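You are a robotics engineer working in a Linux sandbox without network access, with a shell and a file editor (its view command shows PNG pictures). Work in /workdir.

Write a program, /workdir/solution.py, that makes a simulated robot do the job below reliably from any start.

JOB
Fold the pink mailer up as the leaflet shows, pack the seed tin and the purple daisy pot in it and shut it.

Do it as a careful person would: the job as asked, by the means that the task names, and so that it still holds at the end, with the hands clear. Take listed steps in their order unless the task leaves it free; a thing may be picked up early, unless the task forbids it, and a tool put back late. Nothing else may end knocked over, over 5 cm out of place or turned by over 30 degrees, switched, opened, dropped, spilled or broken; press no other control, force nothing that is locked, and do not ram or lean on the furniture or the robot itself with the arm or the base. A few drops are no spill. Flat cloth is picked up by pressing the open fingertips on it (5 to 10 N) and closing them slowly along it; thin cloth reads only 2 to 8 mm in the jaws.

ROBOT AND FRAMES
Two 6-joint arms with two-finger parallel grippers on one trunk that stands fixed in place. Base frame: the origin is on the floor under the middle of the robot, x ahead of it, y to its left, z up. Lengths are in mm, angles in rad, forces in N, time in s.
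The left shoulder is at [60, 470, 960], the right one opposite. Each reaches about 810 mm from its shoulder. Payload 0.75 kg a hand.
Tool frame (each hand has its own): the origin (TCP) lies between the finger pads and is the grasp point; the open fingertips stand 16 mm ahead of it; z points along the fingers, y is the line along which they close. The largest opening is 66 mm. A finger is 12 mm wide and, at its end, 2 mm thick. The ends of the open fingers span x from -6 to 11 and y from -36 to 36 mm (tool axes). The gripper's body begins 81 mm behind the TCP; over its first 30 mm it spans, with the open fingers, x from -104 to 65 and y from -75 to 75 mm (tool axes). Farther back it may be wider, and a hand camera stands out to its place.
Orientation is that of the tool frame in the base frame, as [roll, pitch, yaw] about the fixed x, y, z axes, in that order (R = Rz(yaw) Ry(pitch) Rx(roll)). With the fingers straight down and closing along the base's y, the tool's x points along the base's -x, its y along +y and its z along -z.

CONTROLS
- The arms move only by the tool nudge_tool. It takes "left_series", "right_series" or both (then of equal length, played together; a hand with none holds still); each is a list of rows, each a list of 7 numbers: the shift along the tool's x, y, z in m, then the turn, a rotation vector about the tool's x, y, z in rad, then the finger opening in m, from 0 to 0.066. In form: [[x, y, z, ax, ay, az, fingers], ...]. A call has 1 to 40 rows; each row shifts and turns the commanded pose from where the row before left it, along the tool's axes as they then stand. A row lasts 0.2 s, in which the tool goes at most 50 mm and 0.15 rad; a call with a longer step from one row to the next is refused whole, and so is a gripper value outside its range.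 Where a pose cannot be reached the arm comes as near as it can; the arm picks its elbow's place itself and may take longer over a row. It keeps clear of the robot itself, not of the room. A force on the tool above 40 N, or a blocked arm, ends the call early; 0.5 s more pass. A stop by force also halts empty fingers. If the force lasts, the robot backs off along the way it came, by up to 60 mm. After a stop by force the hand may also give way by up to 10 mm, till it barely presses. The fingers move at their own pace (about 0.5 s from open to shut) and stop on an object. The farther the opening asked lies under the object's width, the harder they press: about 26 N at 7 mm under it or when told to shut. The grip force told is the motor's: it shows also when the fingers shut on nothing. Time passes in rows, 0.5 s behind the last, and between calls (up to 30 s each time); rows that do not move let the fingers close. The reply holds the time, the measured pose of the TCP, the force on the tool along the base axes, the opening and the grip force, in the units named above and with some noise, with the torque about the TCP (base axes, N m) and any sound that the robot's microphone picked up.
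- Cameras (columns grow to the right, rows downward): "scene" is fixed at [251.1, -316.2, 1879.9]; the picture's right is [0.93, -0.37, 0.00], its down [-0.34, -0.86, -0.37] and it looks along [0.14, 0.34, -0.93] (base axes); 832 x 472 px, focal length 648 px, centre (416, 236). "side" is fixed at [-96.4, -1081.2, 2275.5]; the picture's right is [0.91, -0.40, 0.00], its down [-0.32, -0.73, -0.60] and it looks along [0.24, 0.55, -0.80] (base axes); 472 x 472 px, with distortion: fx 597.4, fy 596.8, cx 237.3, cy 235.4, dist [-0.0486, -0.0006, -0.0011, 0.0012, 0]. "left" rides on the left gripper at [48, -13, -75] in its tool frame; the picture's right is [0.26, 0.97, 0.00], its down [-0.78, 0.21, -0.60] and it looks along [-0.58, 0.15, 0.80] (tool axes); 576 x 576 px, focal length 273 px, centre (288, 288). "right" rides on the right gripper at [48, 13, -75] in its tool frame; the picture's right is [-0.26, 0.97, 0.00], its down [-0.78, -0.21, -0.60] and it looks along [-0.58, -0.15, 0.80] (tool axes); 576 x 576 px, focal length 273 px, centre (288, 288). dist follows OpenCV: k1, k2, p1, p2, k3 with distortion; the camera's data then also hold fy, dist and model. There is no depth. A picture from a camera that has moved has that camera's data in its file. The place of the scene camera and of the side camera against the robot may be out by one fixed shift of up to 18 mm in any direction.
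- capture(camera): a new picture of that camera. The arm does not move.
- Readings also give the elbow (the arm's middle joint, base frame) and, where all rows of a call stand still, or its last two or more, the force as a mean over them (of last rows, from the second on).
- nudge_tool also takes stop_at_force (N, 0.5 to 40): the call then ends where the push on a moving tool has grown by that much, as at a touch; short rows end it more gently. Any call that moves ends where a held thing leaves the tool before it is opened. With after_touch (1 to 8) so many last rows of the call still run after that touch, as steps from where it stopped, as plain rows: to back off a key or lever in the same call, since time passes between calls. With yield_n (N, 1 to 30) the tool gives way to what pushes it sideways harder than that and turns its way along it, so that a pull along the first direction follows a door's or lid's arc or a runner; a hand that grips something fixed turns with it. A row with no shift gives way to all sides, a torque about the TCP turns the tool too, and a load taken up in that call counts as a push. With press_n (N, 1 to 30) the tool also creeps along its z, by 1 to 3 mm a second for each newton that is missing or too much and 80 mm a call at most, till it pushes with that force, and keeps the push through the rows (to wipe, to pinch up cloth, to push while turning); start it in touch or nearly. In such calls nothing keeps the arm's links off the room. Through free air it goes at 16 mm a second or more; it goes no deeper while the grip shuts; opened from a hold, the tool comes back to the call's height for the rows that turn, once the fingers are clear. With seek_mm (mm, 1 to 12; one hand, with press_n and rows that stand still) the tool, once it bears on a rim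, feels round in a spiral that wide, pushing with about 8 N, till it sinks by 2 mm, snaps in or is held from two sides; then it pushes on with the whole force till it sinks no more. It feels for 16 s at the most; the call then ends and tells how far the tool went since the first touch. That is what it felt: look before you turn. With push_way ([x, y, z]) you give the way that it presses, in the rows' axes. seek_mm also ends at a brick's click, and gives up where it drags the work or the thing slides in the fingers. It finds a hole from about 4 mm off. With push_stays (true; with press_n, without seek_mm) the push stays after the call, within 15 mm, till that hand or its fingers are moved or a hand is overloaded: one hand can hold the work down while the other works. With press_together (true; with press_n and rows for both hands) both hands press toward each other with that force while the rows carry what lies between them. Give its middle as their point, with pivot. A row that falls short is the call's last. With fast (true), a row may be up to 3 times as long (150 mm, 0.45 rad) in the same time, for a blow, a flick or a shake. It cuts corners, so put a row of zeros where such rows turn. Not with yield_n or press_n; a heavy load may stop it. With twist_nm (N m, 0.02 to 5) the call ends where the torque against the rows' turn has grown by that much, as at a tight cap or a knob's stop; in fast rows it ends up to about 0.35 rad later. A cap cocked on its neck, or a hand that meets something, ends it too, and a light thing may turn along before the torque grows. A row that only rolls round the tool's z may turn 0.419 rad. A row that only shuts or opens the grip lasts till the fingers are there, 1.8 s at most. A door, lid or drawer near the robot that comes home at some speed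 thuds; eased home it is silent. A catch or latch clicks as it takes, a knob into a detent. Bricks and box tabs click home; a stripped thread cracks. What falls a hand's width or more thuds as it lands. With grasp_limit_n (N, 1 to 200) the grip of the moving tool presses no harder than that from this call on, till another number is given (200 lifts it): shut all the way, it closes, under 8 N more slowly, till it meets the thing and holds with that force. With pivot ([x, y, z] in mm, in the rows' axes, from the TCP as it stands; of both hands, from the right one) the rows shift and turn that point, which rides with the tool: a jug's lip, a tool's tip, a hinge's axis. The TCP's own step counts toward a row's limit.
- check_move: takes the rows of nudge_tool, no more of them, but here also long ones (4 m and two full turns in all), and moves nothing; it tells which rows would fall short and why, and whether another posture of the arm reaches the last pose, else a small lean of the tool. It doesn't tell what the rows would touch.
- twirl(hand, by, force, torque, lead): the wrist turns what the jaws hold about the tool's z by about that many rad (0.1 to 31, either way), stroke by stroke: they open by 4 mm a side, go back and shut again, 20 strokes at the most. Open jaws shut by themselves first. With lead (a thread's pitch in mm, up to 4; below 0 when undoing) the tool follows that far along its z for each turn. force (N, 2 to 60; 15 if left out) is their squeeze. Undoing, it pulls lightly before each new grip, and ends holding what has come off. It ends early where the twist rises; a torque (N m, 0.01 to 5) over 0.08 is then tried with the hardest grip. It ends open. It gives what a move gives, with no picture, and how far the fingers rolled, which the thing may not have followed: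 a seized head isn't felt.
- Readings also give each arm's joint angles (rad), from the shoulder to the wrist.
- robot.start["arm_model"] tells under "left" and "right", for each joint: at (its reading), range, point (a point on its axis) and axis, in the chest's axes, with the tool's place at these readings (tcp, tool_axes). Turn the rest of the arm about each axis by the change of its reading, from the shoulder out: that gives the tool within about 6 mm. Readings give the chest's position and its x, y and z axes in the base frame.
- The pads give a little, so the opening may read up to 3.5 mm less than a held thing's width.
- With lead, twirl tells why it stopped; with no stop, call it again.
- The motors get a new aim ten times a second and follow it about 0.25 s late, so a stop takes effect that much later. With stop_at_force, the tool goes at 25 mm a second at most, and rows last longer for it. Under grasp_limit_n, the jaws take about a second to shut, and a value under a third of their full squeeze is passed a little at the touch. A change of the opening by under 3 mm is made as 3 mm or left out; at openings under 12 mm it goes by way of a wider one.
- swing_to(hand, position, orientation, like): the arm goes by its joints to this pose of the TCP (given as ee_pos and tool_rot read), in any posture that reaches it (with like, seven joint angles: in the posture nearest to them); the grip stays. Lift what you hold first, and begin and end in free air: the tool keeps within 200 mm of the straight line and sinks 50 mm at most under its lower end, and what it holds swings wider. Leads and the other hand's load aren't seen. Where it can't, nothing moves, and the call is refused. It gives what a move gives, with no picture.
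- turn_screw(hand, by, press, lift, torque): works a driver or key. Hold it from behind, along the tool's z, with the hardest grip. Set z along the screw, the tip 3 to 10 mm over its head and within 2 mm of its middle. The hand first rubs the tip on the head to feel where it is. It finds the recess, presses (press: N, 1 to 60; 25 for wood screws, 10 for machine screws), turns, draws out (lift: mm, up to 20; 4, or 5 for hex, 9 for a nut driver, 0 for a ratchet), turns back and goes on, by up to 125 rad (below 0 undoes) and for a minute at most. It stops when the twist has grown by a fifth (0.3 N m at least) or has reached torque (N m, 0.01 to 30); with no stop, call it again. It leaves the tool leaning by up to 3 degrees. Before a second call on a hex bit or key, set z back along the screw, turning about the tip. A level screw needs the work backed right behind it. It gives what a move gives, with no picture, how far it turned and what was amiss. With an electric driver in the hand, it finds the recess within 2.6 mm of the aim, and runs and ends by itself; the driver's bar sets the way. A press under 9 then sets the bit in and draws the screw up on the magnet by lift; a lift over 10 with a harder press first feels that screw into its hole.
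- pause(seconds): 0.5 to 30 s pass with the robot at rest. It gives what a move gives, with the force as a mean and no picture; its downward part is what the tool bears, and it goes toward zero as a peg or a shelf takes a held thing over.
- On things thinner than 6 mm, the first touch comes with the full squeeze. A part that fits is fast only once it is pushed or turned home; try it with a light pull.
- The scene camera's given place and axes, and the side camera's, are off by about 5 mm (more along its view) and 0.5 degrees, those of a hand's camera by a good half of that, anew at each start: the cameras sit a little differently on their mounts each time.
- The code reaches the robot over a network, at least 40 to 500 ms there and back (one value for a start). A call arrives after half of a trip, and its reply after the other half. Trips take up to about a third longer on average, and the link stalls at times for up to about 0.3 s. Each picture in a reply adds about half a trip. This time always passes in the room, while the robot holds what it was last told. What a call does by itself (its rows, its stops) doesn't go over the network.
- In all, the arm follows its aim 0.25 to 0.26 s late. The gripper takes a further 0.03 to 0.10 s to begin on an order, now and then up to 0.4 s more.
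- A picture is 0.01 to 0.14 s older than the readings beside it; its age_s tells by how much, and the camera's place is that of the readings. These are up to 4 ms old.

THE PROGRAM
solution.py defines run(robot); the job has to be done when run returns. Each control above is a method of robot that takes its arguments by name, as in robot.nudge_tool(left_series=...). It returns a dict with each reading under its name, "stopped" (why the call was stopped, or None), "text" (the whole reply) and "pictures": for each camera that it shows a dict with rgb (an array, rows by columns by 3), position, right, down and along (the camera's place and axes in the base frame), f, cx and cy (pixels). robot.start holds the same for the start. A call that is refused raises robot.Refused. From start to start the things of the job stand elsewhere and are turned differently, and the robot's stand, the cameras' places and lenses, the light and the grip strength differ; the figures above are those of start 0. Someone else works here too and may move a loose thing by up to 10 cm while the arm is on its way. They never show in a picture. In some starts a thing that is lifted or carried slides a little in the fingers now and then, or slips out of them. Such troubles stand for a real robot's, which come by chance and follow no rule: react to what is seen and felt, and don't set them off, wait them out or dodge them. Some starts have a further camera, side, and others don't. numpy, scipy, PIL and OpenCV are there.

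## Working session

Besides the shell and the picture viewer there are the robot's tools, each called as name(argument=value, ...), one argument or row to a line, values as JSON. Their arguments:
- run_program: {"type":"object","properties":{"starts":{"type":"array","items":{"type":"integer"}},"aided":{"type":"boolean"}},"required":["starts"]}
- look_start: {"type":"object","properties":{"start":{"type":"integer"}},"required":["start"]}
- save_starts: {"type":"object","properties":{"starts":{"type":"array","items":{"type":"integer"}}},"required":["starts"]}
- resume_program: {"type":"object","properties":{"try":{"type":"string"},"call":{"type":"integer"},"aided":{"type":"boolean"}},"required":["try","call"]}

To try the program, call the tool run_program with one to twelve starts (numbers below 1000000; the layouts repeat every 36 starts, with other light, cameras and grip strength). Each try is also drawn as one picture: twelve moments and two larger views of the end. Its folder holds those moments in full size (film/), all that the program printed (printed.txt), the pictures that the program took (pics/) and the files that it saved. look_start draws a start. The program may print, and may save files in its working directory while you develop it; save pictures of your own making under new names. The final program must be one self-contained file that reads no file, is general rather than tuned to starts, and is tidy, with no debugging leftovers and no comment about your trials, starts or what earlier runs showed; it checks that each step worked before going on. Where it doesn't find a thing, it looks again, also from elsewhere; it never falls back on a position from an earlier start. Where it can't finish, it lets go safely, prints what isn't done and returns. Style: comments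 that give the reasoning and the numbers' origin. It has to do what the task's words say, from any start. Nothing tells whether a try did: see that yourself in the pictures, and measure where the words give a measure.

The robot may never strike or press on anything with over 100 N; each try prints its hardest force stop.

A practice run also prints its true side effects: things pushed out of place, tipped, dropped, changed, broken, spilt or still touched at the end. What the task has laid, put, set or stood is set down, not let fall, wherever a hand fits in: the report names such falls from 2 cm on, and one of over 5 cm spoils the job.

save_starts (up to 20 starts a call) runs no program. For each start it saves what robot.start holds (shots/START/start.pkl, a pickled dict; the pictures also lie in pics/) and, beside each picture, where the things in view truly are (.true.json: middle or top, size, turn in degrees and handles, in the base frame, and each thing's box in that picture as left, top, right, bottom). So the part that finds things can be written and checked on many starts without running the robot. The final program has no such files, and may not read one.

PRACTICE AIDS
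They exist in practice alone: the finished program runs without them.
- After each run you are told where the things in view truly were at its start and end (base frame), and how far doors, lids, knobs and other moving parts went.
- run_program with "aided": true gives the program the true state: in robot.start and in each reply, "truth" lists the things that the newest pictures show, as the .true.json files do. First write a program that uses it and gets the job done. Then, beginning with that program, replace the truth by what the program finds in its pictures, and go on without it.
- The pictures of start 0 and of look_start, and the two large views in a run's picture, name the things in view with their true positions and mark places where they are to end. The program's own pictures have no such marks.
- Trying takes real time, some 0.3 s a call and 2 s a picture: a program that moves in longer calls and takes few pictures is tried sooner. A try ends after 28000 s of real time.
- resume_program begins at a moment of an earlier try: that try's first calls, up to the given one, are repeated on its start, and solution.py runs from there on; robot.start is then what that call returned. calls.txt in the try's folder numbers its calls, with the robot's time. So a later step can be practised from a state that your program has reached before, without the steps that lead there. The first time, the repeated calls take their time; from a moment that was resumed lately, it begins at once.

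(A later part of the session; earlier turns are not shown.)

```bash
cd /workdir; cat dev/b_arm.py
```

```text
# ---------------------------------------------------------------- moving the arms

# Points of the hand in tool axes. The fingertips end 16 mm ahead of the TCP and
# their middle is 2.5 mm off its x.
TIP = vec(2.5, 0, 15.5)
OPEN = 66.0
# Joint stiffness in N m/rad, from how far the command must lead to give a push.
STIFFNESS = vec(68, 330, 290, 30, 70, 20)
# The hand as balls (x, y, z, radius) in tool axes: fingers, rail, body and both cameras.
HAND_BALLS = np.array([(2, y, z, r) for s in (-1, 1) for y, z, r in ((34 * s, 10, 7), (40 * s, -12, 15), (44 * s, -45, 26), (56 * s, -82, 26))]
                      + [(2, 0, 10, 7), (2, 0, -15, 18), (0, 0, -50, 30), (0, 0, -110, 48), (0, 0, -180, 48),
                         (42, 0, -82, 26), (-62, 0, -108, 32), (-103, 0, -108, 32)], float)
PLATFORM = (175.0, 840.0)       # the robot's own platform lies behind this x and below this z


def arm_balls(hand, q):
    """Hand and forearm as balls in the base frame."""
    p, R, points, _ = chain(hand, q)
    return np.vstack([np.c_[HAND_BALLS[:, :3] @ R.T + p, HAND_BALLS[:, 3]],
                      np.c_[np.linspace(points[3], points[2], 6), np.full(6, 45)]])


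class Trouble(Exception):
    """A step did not go as it should."""


def pad_tip(y, width=OPEN):
    """The inner edge of the fingertip on the tool's +y (1) or -y (-1) side."""
    return TIP + vec(0, y * width / 2, 0)


class Goal:
    """Where a point of the hand is to be. What is left out stays as it was."""

    def __init__(self, point=None, axes=None, tip=None, width=None, push=None):
        self.point, self.axes, self.tip, self.width, self.push = point, axes, tip, width, push


def joint_lag(hand, q):
    """Middle and half width (rad) of the band by which each joint trails its command:
    gravity droops the shoulder and elbow, and friction grows with their load."""
    p, R, points, axes = chain(hand, q)
    weights = (((points[1] + points[2]) / 2, 7.8, 1), ((points[2] + points[3]) / 2, 6.9, 2),
               (points[3] + 90 * R[:, 2], 9.8, 5))
    load = np.zeros(6)
    for place, newtons, last in weights:
        arms = place - points[:last + 1]
        load[:last + 1] += newtons / 1000 * (arms[:, 0] * axes[:last + 1, 1] - arms[:, 1] * axes[:last + 1, 0])
    middle = -load * vec(0, 2.7, 2.0, 9, 9, 0)
    half = vec(2.4, 2.0, 2.0, 3.5, 4.0, 3.0) + abs(load) * vec(0, 1.7, 1.7, 0, 0, 0)
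    return middle / 1000, half / 1000


class Arm:
    """One arm: what it reads, what it was told, and where it is meant to be."""

    def __init__(self, hand, reading):
        self.hand = hand
        self.offset = np.zeros(6)       # true joint angles less their readings
        self.trim = np.zeros((2, 6))    # lag beyond the model, going down and going up
        self.tip = TIP
        self.read(reading)
        self.width = float(np.clip(self.opening, 0, OPEN))
        self.start_from(self.measured)

    def read(self, reading):
        h = self.hand
        p = np.array(reading[h + '_ee_pos'], float)
        R = Rotation.from_euler('xyz', reading[h + '_tool_rot']).as_matrix()
        q = np.delete(np.array(reading[h + '_joint angles'], float), 2)
        for _ in range(2):              # the pose reading is steadier than the joint readings
            at, axes_now, points, axes = chain(h, q)
            J = np.hstack([np.cross(axes, at - points) / 200, axes])
            q = q + np.linalg.solve(J @ J.T + 1e-3 * np.eye(6), J @ np.r_[(p - at) / 200, turn_of(R @ axes_now.T)])
        self.measured, self.q = (p, R), q
        self.opening = reading[h + '_width']
        self.force = np.array(reading[h + '_contact_force'], float)

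    def start_from(self, commanded):
        self.commanded = commanded
        self.q_told = nearest_posture(self.hand, *commanded, self.q)
        self.aim = self.q + self.offset
        self.way = np.zeros(6)
        self.push = np.zeros(3)

    def pose(self):
        return forward(self.hand, self.q + self.offset)

    def row_to(self, q, width, push):
        """The nudge_tool row that brings the true joints to q, pushing with this force."""
        self.way = np.clip(self.way + (q - self.aim) / 0.0007, -1, 1)
        middle, half = joint_lag(self.hand, q)
        p, R, points, axes = chain(self.hand, q)
        torque = np.cross(axes, p + R @ self.tip - points) @ push / 1000
        up = (self.way + 1) / 2
        self.q_told = (q - self.offset + middle + half * self.way + torque / STIFFNESS
                       + up * self.trim[1] + (1 - up) * self.trim[0])
        if not in_range(self.q_told):
            raise Trouble(f'the {self.hand} arm cannot take that pose {q}')
        p, R = forward(self.hand, self.q_told)
        before, R0 = self.commanded
        self.commanded, self.aim, self.width, self.push = (p, R), q, width, push
        return [float(x) for x in (*(R0.T @ (p - before) / 1000), *turn_of(R0.T @ R), width / 1000)]

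    def learn(self, q_before):
        """After a move through free air, a joint that moved shows its real lag."""
        middle, half = joint_lag(self.hand, self.q)
        for j in range(6):
            if abs(self.way[j]) == 1 and (self.q[j] - q_before[j]) * self.way[j] > 0.001:
                side = int(self.way[j] > 0)
                extra = self.q_told[j] - self.q[j] - middle[j] - half[j] * self.way[j]
                self.trim[side, j] += 0.6 * (np.clip(extra, -0.012, 0.012) - self.trim[side, j])


class Arms:
    """Moves both hands in the mailer's frame: origin under the middle of its floor,
    u toward the lid, v to the left, z up from the table."""

    def __init__(self, robot):
        self.robot = robot
        self.arm = {h: Arm(h, robot.start) for h in SIDE}
        self.axes, self.origin = np.eye(3), vec(0, 0, TABLE)
        self.text = ''
        self.obstacles = lambda: np.zeros((0, 4))

    def take(self, reply):
        for arm in self.arm.values():
            arm.read(reply)
        self.text = reply['text']
        return reply

    def to_base(self, p, R):
        return self.origin + self.axes @ p, self.axes @ R

    def from_base(self, p, R):
        return self.axes.T @ (p - self.origin), self.axes.T @ R

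    def pose(self, hand):
        return self.from_base(*self.arm[hand].pose())

    def aim(self, hand):
        return self.from_base(*forward(hand, self.arm[hand].aim))

    def tip(self, hand):
        p, R = self.pose(hand)
        return p + R @ self.arm[hand].tip

    def miss(self, hand):
        """How far the working point of the hand is from where it is meant to be."""
        p, R = self.aim(hand)
        return self.tip(hand) - p - R @ self.arm[hand].tip

    def swing(self, hand, p, R):
        """An absolute move in the base frame, after which the commanded pose is known exactly."""
        self.take(self.robot.swing_to(hand=hand, position=[float(x) for x in p],
                                      orientation=[float(x) for x in Rotation.from_matrix(R).as_euler('xyz')]))
        self.arm[hand].start_from((p, R))

    def stations(self, hand, goals):
        """TCP, axes, opening and push at the start and at each goal."""
        arm = self.arm[hand]
        out = [(*self.aim(hand), arm.width, self.axes.T @ arm.push)]
        for g in goals:
            p, R, width, push = out[-1]
            point = p + R @ (arm.tip if g.tip is None else g.tip) if g.point is None else vec(*g.point)
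            arm.tip = arm.tip if g.tip is None else g.tip
            R = R if g.axes is None else g.axes
            out.append((point - R @ arm.tip, R, width if g.width is None else g.width,
                        push if g.push is None else vec(*g.push)))
        return out

    def move(self, goals, step=25.0, free=False, rest=0, **options):
        """Straight lines through the goals of one or both hands, `step` mm a row."""
        goals = {h: g if isinstance(g, list) else [g] for h, g in goals.items()}
        count = max(map(len, goals.values()))
        ways = {h: self.stations(h, g + [Goal()] * (count - len(g))) for h, g in goals.items()}
        tracks = {h: [] for h in ways}
        for i in range(count):
            n = 1
            for way in ways.values():
                (p0, R0, _, f0), (p1, R1, _, f1) = way[i:i + 2]
                n = max(n, np.linalg.norm(p1 - p0) / step, np.linalg.norm(turn_of(R0.T @ R1)) / 0.1,
                        np.linalg.norm(f1 - f0) / 5)
            n = int(np.ceil(n - 1e-6))
            for h, way in ways.items():
                (p0, R0, w0, f0), (p1, R1, w1, f1) = way[i:i + 2]
                for t in np.arange(1, n + 1) / n:
                    near = tracks[h][-1][0] if tracks[h] else self.arm[h].aim
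                    q = nearest_posture(h, *self.to_base(p0 + t * (p1 - p0), R0 @ turn(t * turn_of(R0.T @ R1))), near)
                    if q is None or not in_range(q - self.arm[h].offset, 0.015):
                        raise Trouble(f'the {h} arm cannot reach {p1} {q}')
                    tracks[h].append((q, w0 + t * (w1 - w0), self.axes @ (f0 + t * (f1 - f0))))
        return self.play(tracks, free, rest, **options)

    def posture_for(self, hand, goals):
        """Of the wrist's two postures for the first goal, the one from which all the goals
        are reached clear of the end stops; if both are, the nearer one."""
        arm, tip = self.arm[hand], self.arm[hand].tip
        poses = [self.to_base(p, R) for p, R, _, _ in self.stations(hand, goals)[1:]]
        arm.tip = tip
        options = []
        for first in postures(hand, *poses[0]):
            q, room = first, 0.25
            for pose in poses:
                q = nearest_posture(hand, *pose, q)
                if q is None:
                    raise Trouble(f'the {hand} arm cannot reach {pose[0]}')
                room = min(room, (q - arm.offset - JOINT_RANGE[:, 0]).min(), (JOINT_RANGE[:, 1] - q + arm.offset).min())
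            if room > 0.03:
                options.append((abs(first - arm.aim).sum() - 40 * room, first))
        if not options:
            raise Trouble(f'the {hand} arm cannot reach {poses[0][0]}')
        return min(options, key=lambda o: o[0])[1]

    def route(self, hand, end):
        """A clear way to these joint angles. The wrist goes in straight lines while its own
        joints turn evenly, which passes their straight posture without a whirl. Where the
        direct way is blocked, the wrist first draws back and comes in from a like place."""
        arm, s = self.arm[hand], SIDE[hand]
        other, things = arm_balls(OTHER[hand], self.arm[OTHER[hand]].aim), self.obstacles()

        def gaps(q):
            balls = arm_balls(hand, q)
            X, radius = balls[:, :3], balls[:, 3]
            return vec((X[:, 2] - TABLE - radius).min(),
                       (np.maximum(X[:, 0] - PLATFORM[0], X[:, 2] - PLATFORM[1]) - radius).min(),
                       *[(cdist(X, o[:, :3]) - o[:, 3] - radius[:, None]).min() for o in (other, things)])

        wanted = np.minimum(vec(20, 10, 25, 20), np.minimum(gaps(arm.aim), gaps(end)) - 2)

        def leg(a, b):
            count = int(max(np.linalg.norm(b[:3] - a[:3]) / 25, abs(b[3:] - a[3:]).max() / 0.13)) + 1
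            track = []
            for k in range(1, count + 1):
                at = a + (b - a) * k / count
                q = reach_to(hand, at[:3])
                if q is None or not in_range(np.r_[q, at[3:]] - arm.offset, 0.02) or (gaps(np.r_[q, at[3:]]) < wanted).any():
                    return None
                track.append(np.r_[q, at[3:]])
            return track

        first, last = (np.r_[chain(hand, q)[2][3], q[3:]] for q in (arm.aim, end))
        detours = [vec(x, s * y, z, 0, 0, 0) for x, y, z in (
            (0, 0, 0), (0, 0, 60), (0, 70, 30), (-60, 0, 60), (0, 0, 130), (-40, 90, 100), (-110, 30, 120),
            (0, 170, 60), (-40, 30, 220), (-90, 200, 180))]
        outs = [(first + d, leg(first, first + d)) for d in detours]
        ins = [(last + d, leg(last + d, last)) for d in detours]
        pairs = [(a, b) for a in outs for b in ins if a[1] and b[1]]
        for (a, out), (b, back) in sorted(pairs, key=lambda p: len(p[0][1]) + len(p[1][1]) + np.linalg.norm((p[0][0] - p[1][0])[:3]) / 25):
            across = leg(a, b)
            if across:
                return out + across + back
        raise Trouble(f'no clear way for the {hand} arm')

    def travel(self, hand, goal, then=()):
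        """Through free air to a goal, arriving in a posture that suits the goals after it."""
        track = self.route(hand, self.posture_for(hand, [goal, *then]))
        width = self.stations(hand, [goal])[1][2]
        steps, before = [], self.arm[hand].aim
        for q in track:                 # no row may turn the tool by over 0.15 rad or shift it by over 50 mm
            (p0, R0), (p1, R1) = forward(hand, before), forward(hand, q)
            n = int(max(np.linalg.norm(p1 - p0) / 42, np.linalg.norm(turn_of(R0.T @ R1)) / 0.132)) + 1
            steps += [(before + (q - before) * k / n, width, np.zeros(3)) for k in range(1, n + 1)]
            before = q
        return self.play({hand: steps}, True)

    def play(self, tracks, free=False, rest=0, **options):
        before = {h: self.arm[h].q for h in tracks}
        for first in range(0, len(next(iter(tracks.values()))), 36):
            series = {h + '_series': [self.arm[h].row_to(*s) for s in track[first:first + 36]] for h, track in tracks.items()}
            for rows in series.values():
                rows += [[0.0] * 6 + rows[-1][6:]] * rest
            reply = self.take(self.robot.nudge_tool(**series, **options))
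            if reply['stopped'] or 'approached as far' in reply['text']:
                for arm in self.arm.values():
                    arm.start_from(arm.measured)
                raise Trouble('a move ended early: ' + (reply['stopped'] or reply['text']))
        for h in tracks if free is True else free or ():
            self.arm[h].learn(before[h])
        return reply

    def settle(self, *hands, within=0.8):
        """Takes out what is left of the lag; only for hands in free air."""
        for _ in range(3):
            off = [h for h in hands if np.linalg.norm(self.miss(h)) > within]
            if not off:
                break
            for h in off:
                arm = self.arm[h]
                error = arm.aim - arm.q - arm.offset
                arm.way = np.where(abs(error) > 0.0008, np.sign(error), arm.way)
            self.move({h: Goal() for h in off}, free=True)
```

```bash
cd /workdir; cat dev/c_steps.py dev/z_dev.py dev/e14.py dev/mk.sh dev/last.sh
```

```text
HEEL = vec(6.5, 0, 16)
def arc(deg,r,off=0):
    a=np.radians(deg); return r*np.cos(a)+off*np.sin(a), r*np.sin(a)-off*np.cos(a)
def mp(h,az,dip,roll=0): return pointing(az*SIDE[h],dip,roll*SIDE[h])
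def mv(h,u,v,z): return vec(u,v*SIDE[h],z)
def hold(A,h,point,R,force=16,width=OPEN,tip=HEEL,z=2.5,up=25):
    P=vec(*point,z); A.travel(h,Goal(P+(0,0,up),R,tip,width),[Goal(P)]); A.move({h:Goal(P+(0,0,7))},free=True)
    A.move({h:[Goal(P+(0,0,2.5)),Goal(push=(0,0,-force))]},step=3)
def let_go(A,h,up=30):
    p,R=A.aim(h); A.move({h:[Goal(push=(0,0,0)),Goal(p+R@A.arm[h].tip+(0,0,up))]},free=True)
def wing_goal(th,la,om,beta=15,w=None,at=(178,110),push=None):
    ang={'back':th,'lid':la,'left wing':om}; Q,t=panel_poses(ang)['left wing']
    return Goal(Q@vec(*at,0)+t,Q@pointing(-90-beta,0,-90),vec(2.5,0,0),w,push)
def P1(th): return wing_goal(th,np.interp(th,[30,90],[0,-3]),np.interp(th,[0,90,130],[38,10,-2]))
def P2(th,F=0,w=None): return wing_goal(th,np.interp(th,[44,90,160],[0,-7,-10]),np.interp(th,[44,90,130],[25,10,-3]),32,w,(185,110),(0,0,-F))
L,Rr='left','right'
def to_box(A,x,y,z=740): return A.from_base(vec(x,y,z),np.eye(3))[0]
def friction_lift(S,A,h,edge,out,R,goals):
    """edge: point on the table at the card's edge; out: unit vector away from the card"""
    A.travel(h,Goal(edge+9*out+(0,0,45),R,pad_tip(SIDE[h]),OPEN),[Goal(edge)]+goals); A.move({h:Goal(edge+9*out+(0,0,6))},free=True); A.settle(h)
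    A.move({h:[Goal(edge+6*out),Goal(push=(0,0,-10))]},step=3); S.show('table',[h]); z=vec(0,0,A.tip(h)[2])
    A.move({h:[Goal(edge+6*out+z,push=(0,0,-6)),Goal(edge+z,push=-11*out+(0,0,-6))]},step=3); S.show('edge',[h])
def park(S,A):
    R=A.axes.T@pointing(40,85,90); c=to_box(A,*S.things['seed tin']['centre'][:2]); d=to_box(A,530,-190)
    A.travel(Rr,Goal(c+(0,0,60),R,TIP,OPEN)); A.move({Rr:Goal(c+(0,0,5))},free=True); A.move({Rr:Goal(width=40)},rest=3)
    A.move({Rr:[Goal(c+(0,0,40)),Goal(d+(0,0,40)),Goal(d+(0,0,4))]}); A.move({Rr:Goal(width=OPEN)},rest=2); A.move({Rr:Goal(d+(0,0,70))}); S.show('parked',[Rr])
def drag(S,A):
    R=mp(L,-90,88,-90); hold(A,L,(0,0),R,14,tip=TIP); S.show('on',[L]); A.move({L:Goal((-20,-20,5))},step=6); S.show('dragged',[L]); let_go(A,L); S.show('free',[L]); S.sync()
def wing(S,A):
    hold(A,Rr,(170,-40),pointing(70,48,0)); S.sync()
    def W(a,r=56.5,F=8):
        v,z=arc(a,r); fv,fz=arc(a,-F); return Goal((182,72+v,z),push=(0,fv,fz))
    G=[W(a) for a in (3,6,12,18,26,34,42,50,58,66,74)]+[W(74,F=0),Goal((182,135,45))]
    friction_lift(S,A,L,vec(182,128.5,0),vec(0,1,0),pointing(-90,80,-90),G); A.move({L:G}); S.show('off',[L]); let_go(A,Rr)
def back1(S,A):
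    hold(A,Rr,(-15,-30),pointing(70,48,0)); S.sync(); g=wing_goal(0,0,38,w=40)
    A.travel(L,Goal(g.point-55*g.axes[:,2],g.axes,g.tip,40),[P1(a) for a in range(0,91,10)]+[P2(a) for a in range(90,166,15)]); A.move({L:g},free=True); A.move({L:Goal(width=0)},rest=3)
    A.move({L:[P1(a) for a in list(range(5,91,5))+[80,70,60,50,44]]}); S.show('back44',[L]); let_go(A,Rr,45)
    p,R=A.aim(L); d=to_box(A,400,45); A.move({L:Goal(p+R@A.arm[L].tip+(d[0],d[1],1))},step=8); A.move({L:Goal(width=30)},rest=2); S.capture(camera='scene'); S.show('carried',[L]); S.sync()
def side_hold(S,A,h,u=-10,F=26): hold(A,h,(u,142*SIDE[h]),mp(h,-90,38,0),F); S.sync()
def back2(S,A):
    side_hold(S,A,Rr); A.move({L:P2(44)},free=True); A.move({L:Goal(width=0)},rest=3); S.show('regrip',[L])
    for a0 in (44,84,124):
        A.move({L:[P2(a,np.interp(a,[44,70],[0,4])) for a in np.linspace(a0,a0+40,9)[1:]]}); S.show(f'back{a0+40}',[L])
    A.move({L:[P2(th,np.interp(th,[80,148],[0,4])) for th in range(160,89,-5)]+[wing_goal(84,0,10,32,None,(185,110),(0,0,0))]})
    A.move({L:Goal(width=40)},rest=2); p,R=A.aim(L); A.move({L:Goal(p-50*R[:,2])}); S.capture(camera='scene'); S.show('off',[L]); S.sync()
def front(S,A):
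    v=-50
    def W(a,r=64.2,F=8,off=0,w=None):
        u,z=arc(a,r,off); fu,fz=arc(a,-F); return Goal((-54-u,v,z),push=(-fu,0,fz),width=w)
    G=[W(a) for a in (3,6,12,18,26,34,42,50,58)]
    friction_lift(S,A,L,vec(-118.2,v,0),vec(-1,0,0),pointing(0,80,-90),G); A.move({L:G}); S.show('58',[L])
    A.move({L:[W(66,60,4,2),W(74,55,0,2),W(82,50,0,2),W(90,48,0,2)]}); S.show('90',[L])
    for a0 in(90,126): A.move({L:[W(a,48,0,2,35) for a in range(a0+9,a0+37,9)]}); S.show(f'{a0+36}',[L])
    A.move({L:[W(a,48,0,2) for a in range(150,69,-10)]+[Goal((-85,v,90))]}); S.capture(camera='scene'); S.show('done',[L]); S.sync()
def ears(S,A,h):
    for wall,su,az in(('back',1,(-125,-60)),('front',-1,(-55,-115))):
        nm=f'{h} {wall} ear'; base=dict(S.ang)
        def E(a,off=5.5,s=38): return Goal(on_panel(nm,{**base,nm:a},su*76,(80+s)*SIDE[h],-off),mp(h,np.interp(a,[0,160],az),40,0),TIP,0)
        G=[E(a) for a in range(0,166,15)]; g=E(0,14,75)
        A.travel(h,g,G); A.move({h:[E(0,14),*G[:7]]}); S.show(wall+'90',[h]); A.move({h:G[7:]}); S.show(wall+'165',[h])
        A.move({h:G[-2:3:-1]+[E(45,10,70)]}); S.show('off',[h])
    S.sync()
def chain_point(h,o,t,r,off=0,panel='inner'):
    return on_panel(f'{h} {panel}',{h+' outer':o,h+' top':t/2,h+' inner':t/2},SIDE_U,((155.1 if panel=='inner' else 83.4)+r)*SIDE[h],-off)
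SIDE_U=-8
def curl(S,A,h):
    def W(o,t,r=63.8,F=8,off=0,w=None):
        p=chain_point(h,o,t,r,off)-(0,0,1.4*(off==0)); return Goal(p,push=F*unit(chain_point(h,o,t,0)-chain_point(h,o,t,60)),width=w)
    G=[W(0,a) for a in (3,6,12,18,26,34,42,50,58)]
    friction_lift(S,A,h,mv(h,SIDE_U,218.9,0),mv(h,0,1,0),mp(h,-90,80,-90),G); A.move({h:G}); S.show('58',[h])
    A.move({h:[W(5,64,60,4,2),W(12,68,55,0,2),W(20,72,50,0,2),W(35,80,50,0,2),W(45,90,50,0,2)]}); S.show('45/90',[h])
    A.move({h:[W(42,105,50,0,2),W(35,120,50,0,2),W(32,128,50,0,2)]}); S.show('32/128',[h])
    A.move({h:[W(42,105,50,0,2),W(35,80,50,0,2),W(20,55,50,0,2),W(15,40,60,0,10)]}); S.show('off',[h]); S.sync()
def steps(S,A,*todo):
    for name,f,*a in todo:
        print('--',name)
        try: f(S,A,*a); S.keep(name)
        except Trouble as e: S.show('TROUBLE '+([l for l in str(e).split('\n') if 'reach' in l or 'stopped' in l]+[str(e)])[0][:200]); return
def swap(S,A,h,u=-10): let_go(A,OTHER[h],45); side_hold(S,A,h,u)


import pickle, builtins, os, sys
np.set_printoptions(precision=1, suppress=True, linewidth=200)
_out = open('out.txt', 'w')
def print(*a, **k): builtins.print(*a, file=_out, flush=True)
NAMES = {'front wall': 'front', 'back wall': 'back', 'lid': 'lid', 'tuck flap': 'tuck'}
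for _s in SIDE:
    NAMES.update({_s + ' outer wall': _s + ' outer', _s + ' wall top': _s + ' top', _s + ' inner wall': _s + ' inner',
                  _s + ' front ear': _s + ' front ear', _s + ' back ear': _s + ' back ear', _s + ' lid wing': _s + ' wing'})
def short(k): return ''.join(w[0] for w in k.split()).upper() if ' ' in k else k
class Spy:
    """wraps the robot: counts calls, keeps the truth and a trace"""
    def __init__(s, robot):
        s.robot = robot; s.start = robot.start; s.Refused = robot.Refused; s.n = 0; s.ang = dict.fromkeys(NAMES.values(),0.0); s.things = {}; s.trace = []; s.arms = None; s.note(robot.start); s.last = robot.start
    def sync(s):
        P={'front wall':(-54,0),'back wall':(54,0),'left outer wall':(0,83.4),'right outer wall':(0,-83.4)}; a=[];b=[]
        for t in s.fresh:
            k=t['name'].replace('pink mailer ','')
            if k=='pink mailer': a.append((0,0)); b.append(t['centre'][:2]); yaw=t['yaw']+90
            if k in P: a.append(P[k]); b.append(t['pivot'][:2])
        if not a: return
        a=np.array(a,float); b=np.array(b); da=a-a.mean(0); db=b-b.mean(0)
        ang=np.arctan2((da[:,0]*db[:,1]-da[:,1]*db[:,0]).sum(),(da*db).sum()) if len(a)>2 else np.radians(yaw)
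        A=s.arms; A.axes=yawed(ang); A.origin=vec(*(b.mean(0)-A.axes[:2,:2]@a.mean(0)),740)
    def note(s, r):
        if 'truth' in r: s.fresh = r['truth']
        for t in r.get('truth') or []:
            k = t['name'].replace('pink mailer ', ''); s.things[k] = t
            if k in NAMES: s.ang[NAMES[k]] = t['now']
    def __getattr__(s, name):
        def f(**k):
            r = getattr(s.robot, name)(**k); s.n += 1; s.note(r)
            if 'left_ee_pos' in r: s.last = r
            for l in r.get('text', '').split('\n'):
                if any(w in l for w in ('short', 'sound', 'heard', 'click')): print('   >>', s.n, l[:200])
            return r
        return f
    def box(s):
        m = s.things.get('pink mailer')
        return m and (vec(*m['centre']), m['yaw'] + 90, m['tilt'])
    def show(s, tag='', hands=SIDE):
        A = s.arms; o = f'{s.n} {tag}'
        for h in hands:
            a = A.arm[h]; o += f" |{h[0]} {A.tip(h)} e{A.miss(h)} F{np.round(A.axes.T @ a.force).astype(int)}" + (f' w{a.opening}' if .5 < a.opening < 65 else '')
        b = s.box(); ang = {k: round(v) for k, v in s.ang.items()}
        if b: o += f' box{np.round(A.axes.T @ (b[0] - A.origin)).astype(int)} {b[1] - np.degrees(np.arctan2(A.axes[1,0], A.axes[0,0])):.0f} {b[2]}'
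        old = s.trace[-1]['ang'] if s.trace else {}
        print(o, *[f'{short(k)}={v}' for k, v in ang.items() if v != round(old.get(k, 0))])
        s.trace.append(dict(n=s.n, tag=tag, ang=dict(s.ang), box=b, frame=(A.axes, A.origin), hands={h: (*A.pose(h), A.arm[h].opening) for h in SIDE}, q={h: A.arm[h].aim for h in SIDE}))
        pickle.dump(s.trace, open('trace.pkl', 'wb'))
    def keep(s, name):
        A = s.arms; print('CHECKPOINT', name, s.n)
        pickle.dump(dict(n=s.n, arm={h: a.__dict__ for h, a in A.arm.items()}, axes=A.axes, origin=A.origin, ang=s.ang), open(name + '.pkl', 'wb'))
def begin(robot, resume=None):
    S = Spy(robot); A = S.arms = Arms(S)
    def obstacles():
        X=np.vstack([COARSE[n]@Q.T+t for n,(Q,t) in panel_poses(S.ang).items()]); X=X[X[:,2]>8]@A.axes.T+A.origin
        return np.vstack([np.c_[X,np.full(len(X),6.)],[[*S.things[k]['centre'],30] for k in('seed tin','purple daisy pot') if k in S.things]+[[550,450,740,110]]])
    A.obstacles=obstacles
    if resume:
        d = pickle.load(open('/workdir/runs/' + resume + '.pkl', 'rb')); S.n = d['n']; A.axes, A.origin = d['axes'], d['origin']; S.ang = {**d['ang'], **S.ang}
        for h in SIDE: A.arm[h].__dict__.update(d['arm'][h])
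    else:
        A.arm['left'].offset = np.radians([-.49, .08, -.13, 1.01, .26, -4.69]); A.arm['right'].offset = np.radians([.88, 1.06, -1.21, -3.41, 1.22, -.21])
        for h, s in SIDE.items(): A.swing(h, vec(320, 220 * s, 950), pointing(-60 * s, 85))
        c0, a = pickle.load(open('/workdir/tmp/poses.pkl', 'rb'))[21]; A.axes, A.origin = yawed(a), vec(*c0, 740)
    return S, A
def run(robot):
    S,A=begin(robot,'026_start21/back1')
    steps(S,A,('back2',back2),('front',front),('earsL',ears,L),('swap',swap,L),('earsR',ears,Rr),('swap2',swap,Rr),('curl',curl,L))
cd /workdir; cat dev/a_kin.py dev/a_model.py dev/b_arm.py dev/c_steps.py dev/z_dev.py "$@" > solution.py; python3 -m py_compile solution.py
cd /workdir; d=$(ls -d runs/* | tail -1); echo $d; cut -c1-220 $d/out.txt; tail -5 $d/printed.txt
```

```bash
cd /workdir; cat dev/srch.py tmp/s1.py dev/viz.py dev/fake.py dev/mont.py; cat runs/027_start21/out.txt | cut -c1-220
```

```text
"""offline search of hand orientations"""
import sys
sys.argv=sys.argv[:1]; __name__='x'; exec(open('/workdir/dev/viz.py').read())
np.set_printoptions(precision=1,suppress=True,linewidth=200)
PP=panel_pts(6)
def hulls(h,w): return {k:(p,ConvexHull(p).equations) for k,p in hand_parts(h,w).items()}
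def world(ang,extra=None,skip=()):
    P=panel_poses(ang); X=[PP[n]@Q.T+t for n,(Q,t) in P.items() if n not in skip]; names=sum([[n]*len(PP[n]) for n in P if n not in skip],[])
    X=np.vstack(X); k=X[:,2]>4; X=X[k]; names=list(np.array(names)[k])
    if extra is not None: X=np.vstack([X,extra]); names+=['other']*len(extra)
    return X,np.array(names)
def hand_cloud(h,p,R,w):
    out=[]
    for k,pts in hand_parts(h,w).items():
        out+=[a+(b-a)*t for i,a in enumerate(pts) for b in pts[:i] for t in(0,.25,.5,.75,1)]
    return np.unique(np.round(np.array(out)/5)*5,axis=0)@R.T+p
def clear(H,h,p,R,W,touch,origin):
    X,names=W; Y=(X-p)@R; k=(np.abs(Y[:,1])<115)&(Y[:,2]<50)&(Y[:,0]<95); Y=Y[k]; nm=names[k]; best=(30,'')
    for part,(pts,eq) in H.items():
        B=pts@R.T+p
        if not part.startswith('tip'): best=min(best,(B[:,2].min()-2.8+(6 if part.startswith('fing') else 0),part+'-table'))
        best=min(best,(np.maximum(B[:,0]+origin[0]-185,B[:,2]+origin[2]-850).min(),part+'-platform'))
        if len(Y):
            d=(Y@eq[:,:3].T+eq[:,3]).max(1)-1.4
            for t,bonus in touch.items():
                if part.startswith(t[0]): d=d+bonus*(nm==t[1])
            i=d.argmin(); best=min(best,(d[i],part+'-'+nm[i]))
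    return best
def search(h,frames,tip,touch,origin=(400,45,740),azs=range(-180,180,15),dips=range(30,91,10),rolls=range(-180,180,30),extra=None,top=6,show=True):
    """frames: (angles, point, width)"""
    origin=vec(*origin); G=[(a,d,r) for a in azs for d in dips for r in rolls if d<90 or a==azs[0]]; Rs=[pointing(*g) for g in G]; C=np.full((len(frames),len(G)),-99.); why={}
    for i,(ang,pt,w) in enumerate(frames):
        H=hulls(h,w); W=world(ang,extra); tp=tip(w) if callable(tip) else tip
        for j,R in enumerate(Rs):
            p=vec(*pt)-R@tp
            if any(in_range(q,.12) and q[2]>.6 for q in postures(h,p+origin,R)): C[i,j],why[i,j]=clear(H,h,p,R,W,touch,origin)
    if show:
        for j in np.argsort(-C.min(0))[:top]: i=C[:,j].argmin(); print('const',G[j],C[:,j].round().astype(int),why.get((i,j)))
        Q=Rotation.from_matrix(np.array(Rs)).as_quat(); D=np.degrees(2*np.arccos(np.clip(abs(Q@Q.T),0,1))); cost=np.maximum(14-C,0)**2; acc=cost[0]; back=[]
        for i in range(1,len(frames)):
            T=acc[:,None]+(D/10)**2*2; back.append(T.argmin(0)); acc=T.min(0)+cost[i]
        j=acc.argmin(); path=[j]
        for b in back[::-1]: j=b[j]; path.insert(0,j)
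        print('path',[(G[j],round(C[i,j]),why.get((i,j))) for i,j in enumerate(path)])
    return G,C
exec(open('/workdir/dev/srch.py').read())
base={'back':86,'left wing':10}
def arc(deg,r,off=0):
    a=np.radians(deg); return r*np.cos(a)+off*np.sin(a), r*np.sin(a)-off*np.cos(a)
for vL,uH,vH in((30,22,0),(40,22,10),(45,20,0)):
    R=pointing(0,80,-90); ex=[]
    for a,r,w in((0,64,66),(60,60,66),(100,48,35),(130,48,35),(162,48,35)):
        u,z=arc(a,r,2); ex.append(hand_cloud('left',vec(-54-u,vL,z)-R@vec(2.5,w/2,15.5),R,w))
    print(vL,uH,vH)
    fr=[({**base,'front':a},(uH,vH,4),0) for a in(90,125,162)]
    search('right',fr,vec(2.5,0,16),{},azs=range(30,136,15),dips=range(35,76,10),extra=np.vstack(ex),top=3)
print('press back')
Q,t=panel_poses({'back':135,'lid':5})['left wing']; R=Q@pointing(-90-15,0,-90); ex=hand_cloud('left',Q@vec(178,110,0)+t-R@vec(2.5,0,0),R,2)
fr=[({'back':a},on_panel('back',{'back':a},54+50,-25,-4),0) for a in(162,135,110,90)]
search('right',fr,vec(2.5,0,16),{('tip','back'):30,('fing','back'):6,('fing','lid'):4},azs=range(45,181,15),dips=range(35,86,10),top=4)
"""viz.py trace.pkl out.png idx...   draws states and lists contacts"""
import sys, pickle
exec(open('/workdir/dev/a_kin.py').read()); rv=turn
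exec(open('/workdir/dev/a_model.py').read())
from scipy.spatial import ConvexHull
def boxpts(x,y,z): return np.array([[a,b,c] for a in x for b in y for c in z],float)
def hand_parts(h,w):
    P={}
    for s in(1,-1):
        st=[(16,-1.5,6.5,2),(0,-7,11,8.5),(-20,-17,18,18.5),(-50,-30,29,29),(-70,-30,29,29)]
        pts=np.array([[x,s*(w/2+y),z] for z,x0,x1,t in st for x in(x0,x1) for y in(0,t)],float)
        P['tip%+d'%s]=pts[:8]; P['fing%+d'%s]=pts[4:]
    P['rail']=boxpts((-22,22),(-76,76),(-95,-70)); P['body']=boxpts((-32,32),(-42,42),(-210,-95))
    P['cam']=boxpts((22,58),(-13*SIDE[h]-11,-13*SIDE[h]+11),(-95,-70)); P['d405']=boxpts((-125,-32),(-23,23),(-130,-88))
    return P
def panel_pts(step=3):
    S={}
    for n,(_,_,_,poly) in PANELS.items():
        a=np.array(poly,'f4'); g=np.mgrid[a[:,0].min():a[:,0].max():step,a[:,1].min():a[:,1].max():step].reshape(2,-1).T
        g=[p for p in g if cv2.pointPolygonTest(a,(float(p[0]),float(p[1])),False)>=0]
        for p,q in zip(a,np.roll(a,-1,0)): g+=list(np.linspace(p,q,int(np.linalg.norm(q-p)/1.5)+2))
        S[n]=np.c_[np.array(g),np.zeros(len(g))]
    return S
PP=panel_pts()
def placed(st):
    Rb,tb=np.eye(3),vec(0,0,0)
    if st.get('box'):
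        ax,o=st['frame']; Rb=ax.T@yawed(np.radians(st['box'][1])); tb=ax.T@(st['box'][0]-o); tb[2]=0
    return {n:(Rb@Q,Rb@t+tb) for n,(Q,t) in panel_poses(st['ang']).items()}
def contacts(st,within=3):
    out=[]; poses=placed(st); H={}
    for h,(p,R,w) in st['hands'].items():
        for k,pts in hand_parts(h,w).items():
            X=pts@R.T+p; eq=ConvexHull(X).equations; H[h,k]=(X,eq)
            if X[:,2].min()<within and not k.startswith('tip'): out.append(f'{h[0]}.{k}-table {X[:,2].min():.0f}')
            ax,o=st['frame']; B=X@ax.T+o; d=np.maximum(B[:,0]-160,B[:,2]-830).min()
            if d<15: out.append(f'{h[0]}.{k}-platform {d:.0f}')
            for n,(Q,t) in poses.items():
                Y=PP[n]@Q.T+t; d=(Y@eq[:,:3].T+eq[:,3]).max(1); i=d.argmin()
                if d[i]-1.4<within: out.append(f'{h[0]}.{k}-{n} {d[i]-1.4:.0f}')
    for (h,k),(X,eq) in H.items():
        for (h2,k2),(X2,eq2) in H.items():
            if h=='left' and h2=='right':
                d=max((X2@eq[:,:3].T+eq[:,3]).min(0).max(),(X@eq2[:,:3].T+eq2[:,3]).min(0).max())
                if d<15: out.append(f'l.{k}-r.{k2} {d:.0f}')
    return out
def draw(st,az,el,size=330,scale=.75,centre=(0,0,80)):
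    V=pointing(az,el); V=np.column_stack([-V[:,1],V[:,0],V[:,2]]); im=np.full((size,size,3),255,np.uint8); Z=np.full((size,size),1e9); yy,xx=np.mgrid[:size,:size]
    def face(X,col,edge=True):
        Y=(X-centre)@V*scale; Y[:,:2]+=size/2; n=np.cross(Y[1]-Y[0],Y[2]-Y[0]); n/=np.linalg.norm(n)+1e-9
        m=np.zeros((size,size),np.uint8); P=np.round(Y[:,:2]*8).astype('i4'); cv2.fillPoly(m,[P],1,shift=3)
        if edge: cv2.polylines(m,[P],True,2,shift=3)
        i=np.nonzero(m); d=np.clip(Y[0,2]-((xx[i]-Y[0,0])*n[0]+(yy[i]-Y[0,1])*n[1])/(n[2] if abs(n[2])>1e-3 else 1e-3),Y[:,2].min(),Y[:,2].max())
        k=d<Z[i]; i=(i[0][k],i[1][k]); Z[i]=d[k]; im[i]=np.where((m[i]==2)[:,None],60,np.array(col)*(.55+.45*abs(n@unit((.3,.5,.8)))))
    for n,(Q,t) in placed(st).items(): face(np.c_[PANELS[n][3],np.zeros(len(PANELS[n][3]))]@Q.T+t,(120,200,255) if 'ear' in n else (200,180,255))
    for h,(p,R,w) in st['hands'].items():
        for k,pts in hand_parts(h,w).items():
            X=pts@R.T+p
            for s in ConvexHull(X).simplices: face(X[s],(230,150,90) if h=='left' else (110,200,110),False)
    cv2.putText(im,f"{st.get('n','')} {st['tag']}",(2,12),0,.45,(0,0,0),1); return im
if __name__=='__main__':
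    T=pickle.load(open(sys.argv[1],'rb')); a=sys.argv[2:]
    idx=[i for i,s in enumerate(T) if not a or str(s['n']) in a]
    for i in idx: print(T[i]['n'],T[i]['tag'],*contacts(T[i]),sep='; ')
    if a: cv2.imwrite('/workdir/tmp/a.png',np.vstack([np.hstack([draw(T[i],*v) for i in idx]) for v in((0,10),(-90,10),(0,89))]))
"""dry run: checks reach only"""
import pickle,sys,os
os.chdir('/workdir/tmp'); exec(open('/workdir/solution.py').read())
class Fake:
    class Refused(Exception): pass
    def __init__(s,n):
        s.start=pickle.load(open(f'/workdir/shots/{n}/start.pkl','rb')); s.start['truth']=__import__('json').load(open(f'/workdir/shots/{n}/pics/000_scene.true.json'))['things']; s.r=dict(s.start); s.r['text']=''; s.r['stopped']=None; s.n=0; s.rows=0
    def put(s,h,p,R,q,w):
        m,_=joint_lag(h,q); a=A_[0].arm[h]; q2=a.aim-a.offset if w is not None else q; p,R=forward(h,q2)
        s.r.update({h+'_ee_pos':p,h+'_tool_rot':Rotation.from_matrix(R).as_euler('xyz'),h+'_joint angles':np.insert(q2,2,0)})
        if w is not None: s.r[h+'_width']=w
    def swing_to(s,hand,position,orientation,**k):
        p,R=np.array(position),Rotation.from_euler('xyz',orientation).as_matrix(); s.put(hand,p,R,nearest_posture(hand,p,R,np.delete(s.r[hand+'_joint angles'],2)),None); return dict(s.r)
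    def nudge_tool(s,**k):
        s.n+=1; s.rows+=max(len(k.get(h+'_series',[])) for h in SIDE)
        for h in SIDE:
            for r in k.get(h+'_series',[]): assert np.linalg.norm(r[:3])<=.05 and np.linalg.norm(r[3:6])<=.15,r
            if h+'_series' in k: s.put(h,None,None,A_[0].arm[h].q_told,r[6]*1000)
        return dict(s.r)
    def capture(s,camera): return dict(s.r,pictures=s.start['pictures'])
    def pause(s,**k): return dict(s.r)
A_=[]; _init=Arms.__init__
def init(s,r): _init(s,r); A_.append(s)
Arms.__init__=init; _row=Arm.row_to
def row(s,q,*a):
    if abs(q-s.aim).max()>.3: builtins.print('JUMP',s.hand,f.n,s.aim,q)
    return _row(s,q,*a)
Arm.row_to=row; Arm.learn=lambda *a:None
f=Fake(int(sys.argv[1])); run(f); builtins.print('dry ok',f.n,f.rows*.2+f.n*.7)
import sys,cv2,numpy as np
out=sys.argv[1]; cols=int(sys.argv[2]); sc=float(sys.argv[3]); fs=sys.argv[4:]
ims=[cv2.imread(f) for f in fs]
ims=[cv2.resize(i,None,fx=sc,fy=sc,interpolation=cv2.INTER_AREA if sc<1 else cv2.INTER_CUBIC) for i in ims]
H=max(i.shape[0] for i in ims); W=max(i.shape[1] for i in ims); rows=-(-len(ims)//cols)
M=np.zeros((rows*H,cols*W,3),np.uint8)
for k,(i,f) in enumerate(zip(ims,fs)):
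    cv2.putText(i,f.split('/')[-1][:-4],(4,16),0,0.5,(0,255,255),1)
    M[k//cols*H:k//cols*H+i.shape[0],k%cols*W:k%cols*W+i.shape[1]]=i
cv2.imwrite(out,M)
-- back2
41 regrip |l [136.7 106.2 101.6] e[-0.4 -0.3 -2.3] F[-3  2  1] w1.8 box[0 0 4] 0 2 back=42 lid=1 LW=23 RO=2 RT=2 RFE=2
42 back84 |l [ 68.6 110.9 128.8] e[ 1.7  1.8 -3.4] F[ 9 -3 -4] w1.8 box[-4  1  4] 1 1 back=77 LW=10 RO=1 RFE=1
43 back124 |l [ -4.8 113.5 113.7] e[ 5.4  3.5 -1.4] F[ 6 -1 -4] w2.0 box[-5  2  2] 2 0 lid=2 LW=-2 RO=-1
44 back164 |l [-60.  111.8  58.2] e[7.  1.9 8.1] F[-1  9 17] w2.9 box[-5  2  1] 2 0 lid=19 LBE=-8 LW=3 RO=0 RBE=-8
48 off |l [ 57.  148.3 162.5] e[-0.  -1.6  0.9] F[ 6 -3 -3] w39.8 box[-5  2  2] 2 0 back=72 lid=6 LBE=-1 LW=9 RT=1 RBE=-1
CHECKPOINT back2 48
-- front
55 table |l [-124.7  -49.9   -2.7] e[-0.5  0.1 -2.7] F[-1  2 10] box[0 0 2] 0 0
56 edge |l [-116.3  -49.5   -2. ] e[1.9 0.5 0.7] F[-16  11  14] box[ 1 -1  2] -1 0
57 58 |l [-67.7 -40.5  47.8] e[20.3  9.5 -6.7] F[-4  9  1] box[ 8 -2  2] -3 0 front=1 back=71 lid=5 RT=0
58 90 |l [-54.8 -51.7  48.9] e[ 1.2 -1.7  0.9] F[-5  9  1] box[ 8 -2  2] -3 0
59 126 |l [-26.7 -50.   40.2] e[ 0.7 -0.   0.2] F[-5  9  1] w34.7 box[ 8 -2  2] -3 0
60 162 |l [ -9.7 -50.8  16.8] e[-0.8 -0.8  0. ] F[-4  8  3] w34.7 box[ 7 -2  2] -2 0
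62 done |l [-84.4 -53.9  91.6] e[ 0.6 -3.9  1.6] F[ 2 -5 -3] w34.7 box[ 7 -2  2] -2 0
CHECKPOINT front 62
-- earsL
65 back90 |l [27.3 86.1 34.8] e[2.3 0.8 0.2] F[ 6 -1 -6] box[0 1 2] 0 1 back=76 LBE=89
66 back165 |l [44.7 44.1 27. ] e[-2.1 -0.4 -0.2] F[-4  5  4] box[0 1 2] 0 0 back=59 LBE=151
67 off |l [ 22.  136.5  34.8] e[ 1.1 -0.  -1.2] F[ 6 -3 -5] box[0 1 2] 0 0 back=58 LBE=78
68 TROUBLE a move ended early: stopped in row 29 (left hand): the force on the tool passed its limit at 40 N (the readings are from after the stop); the commanded pose is now the measured one |l [-73.5 150.6   3.8] e[-0.
```

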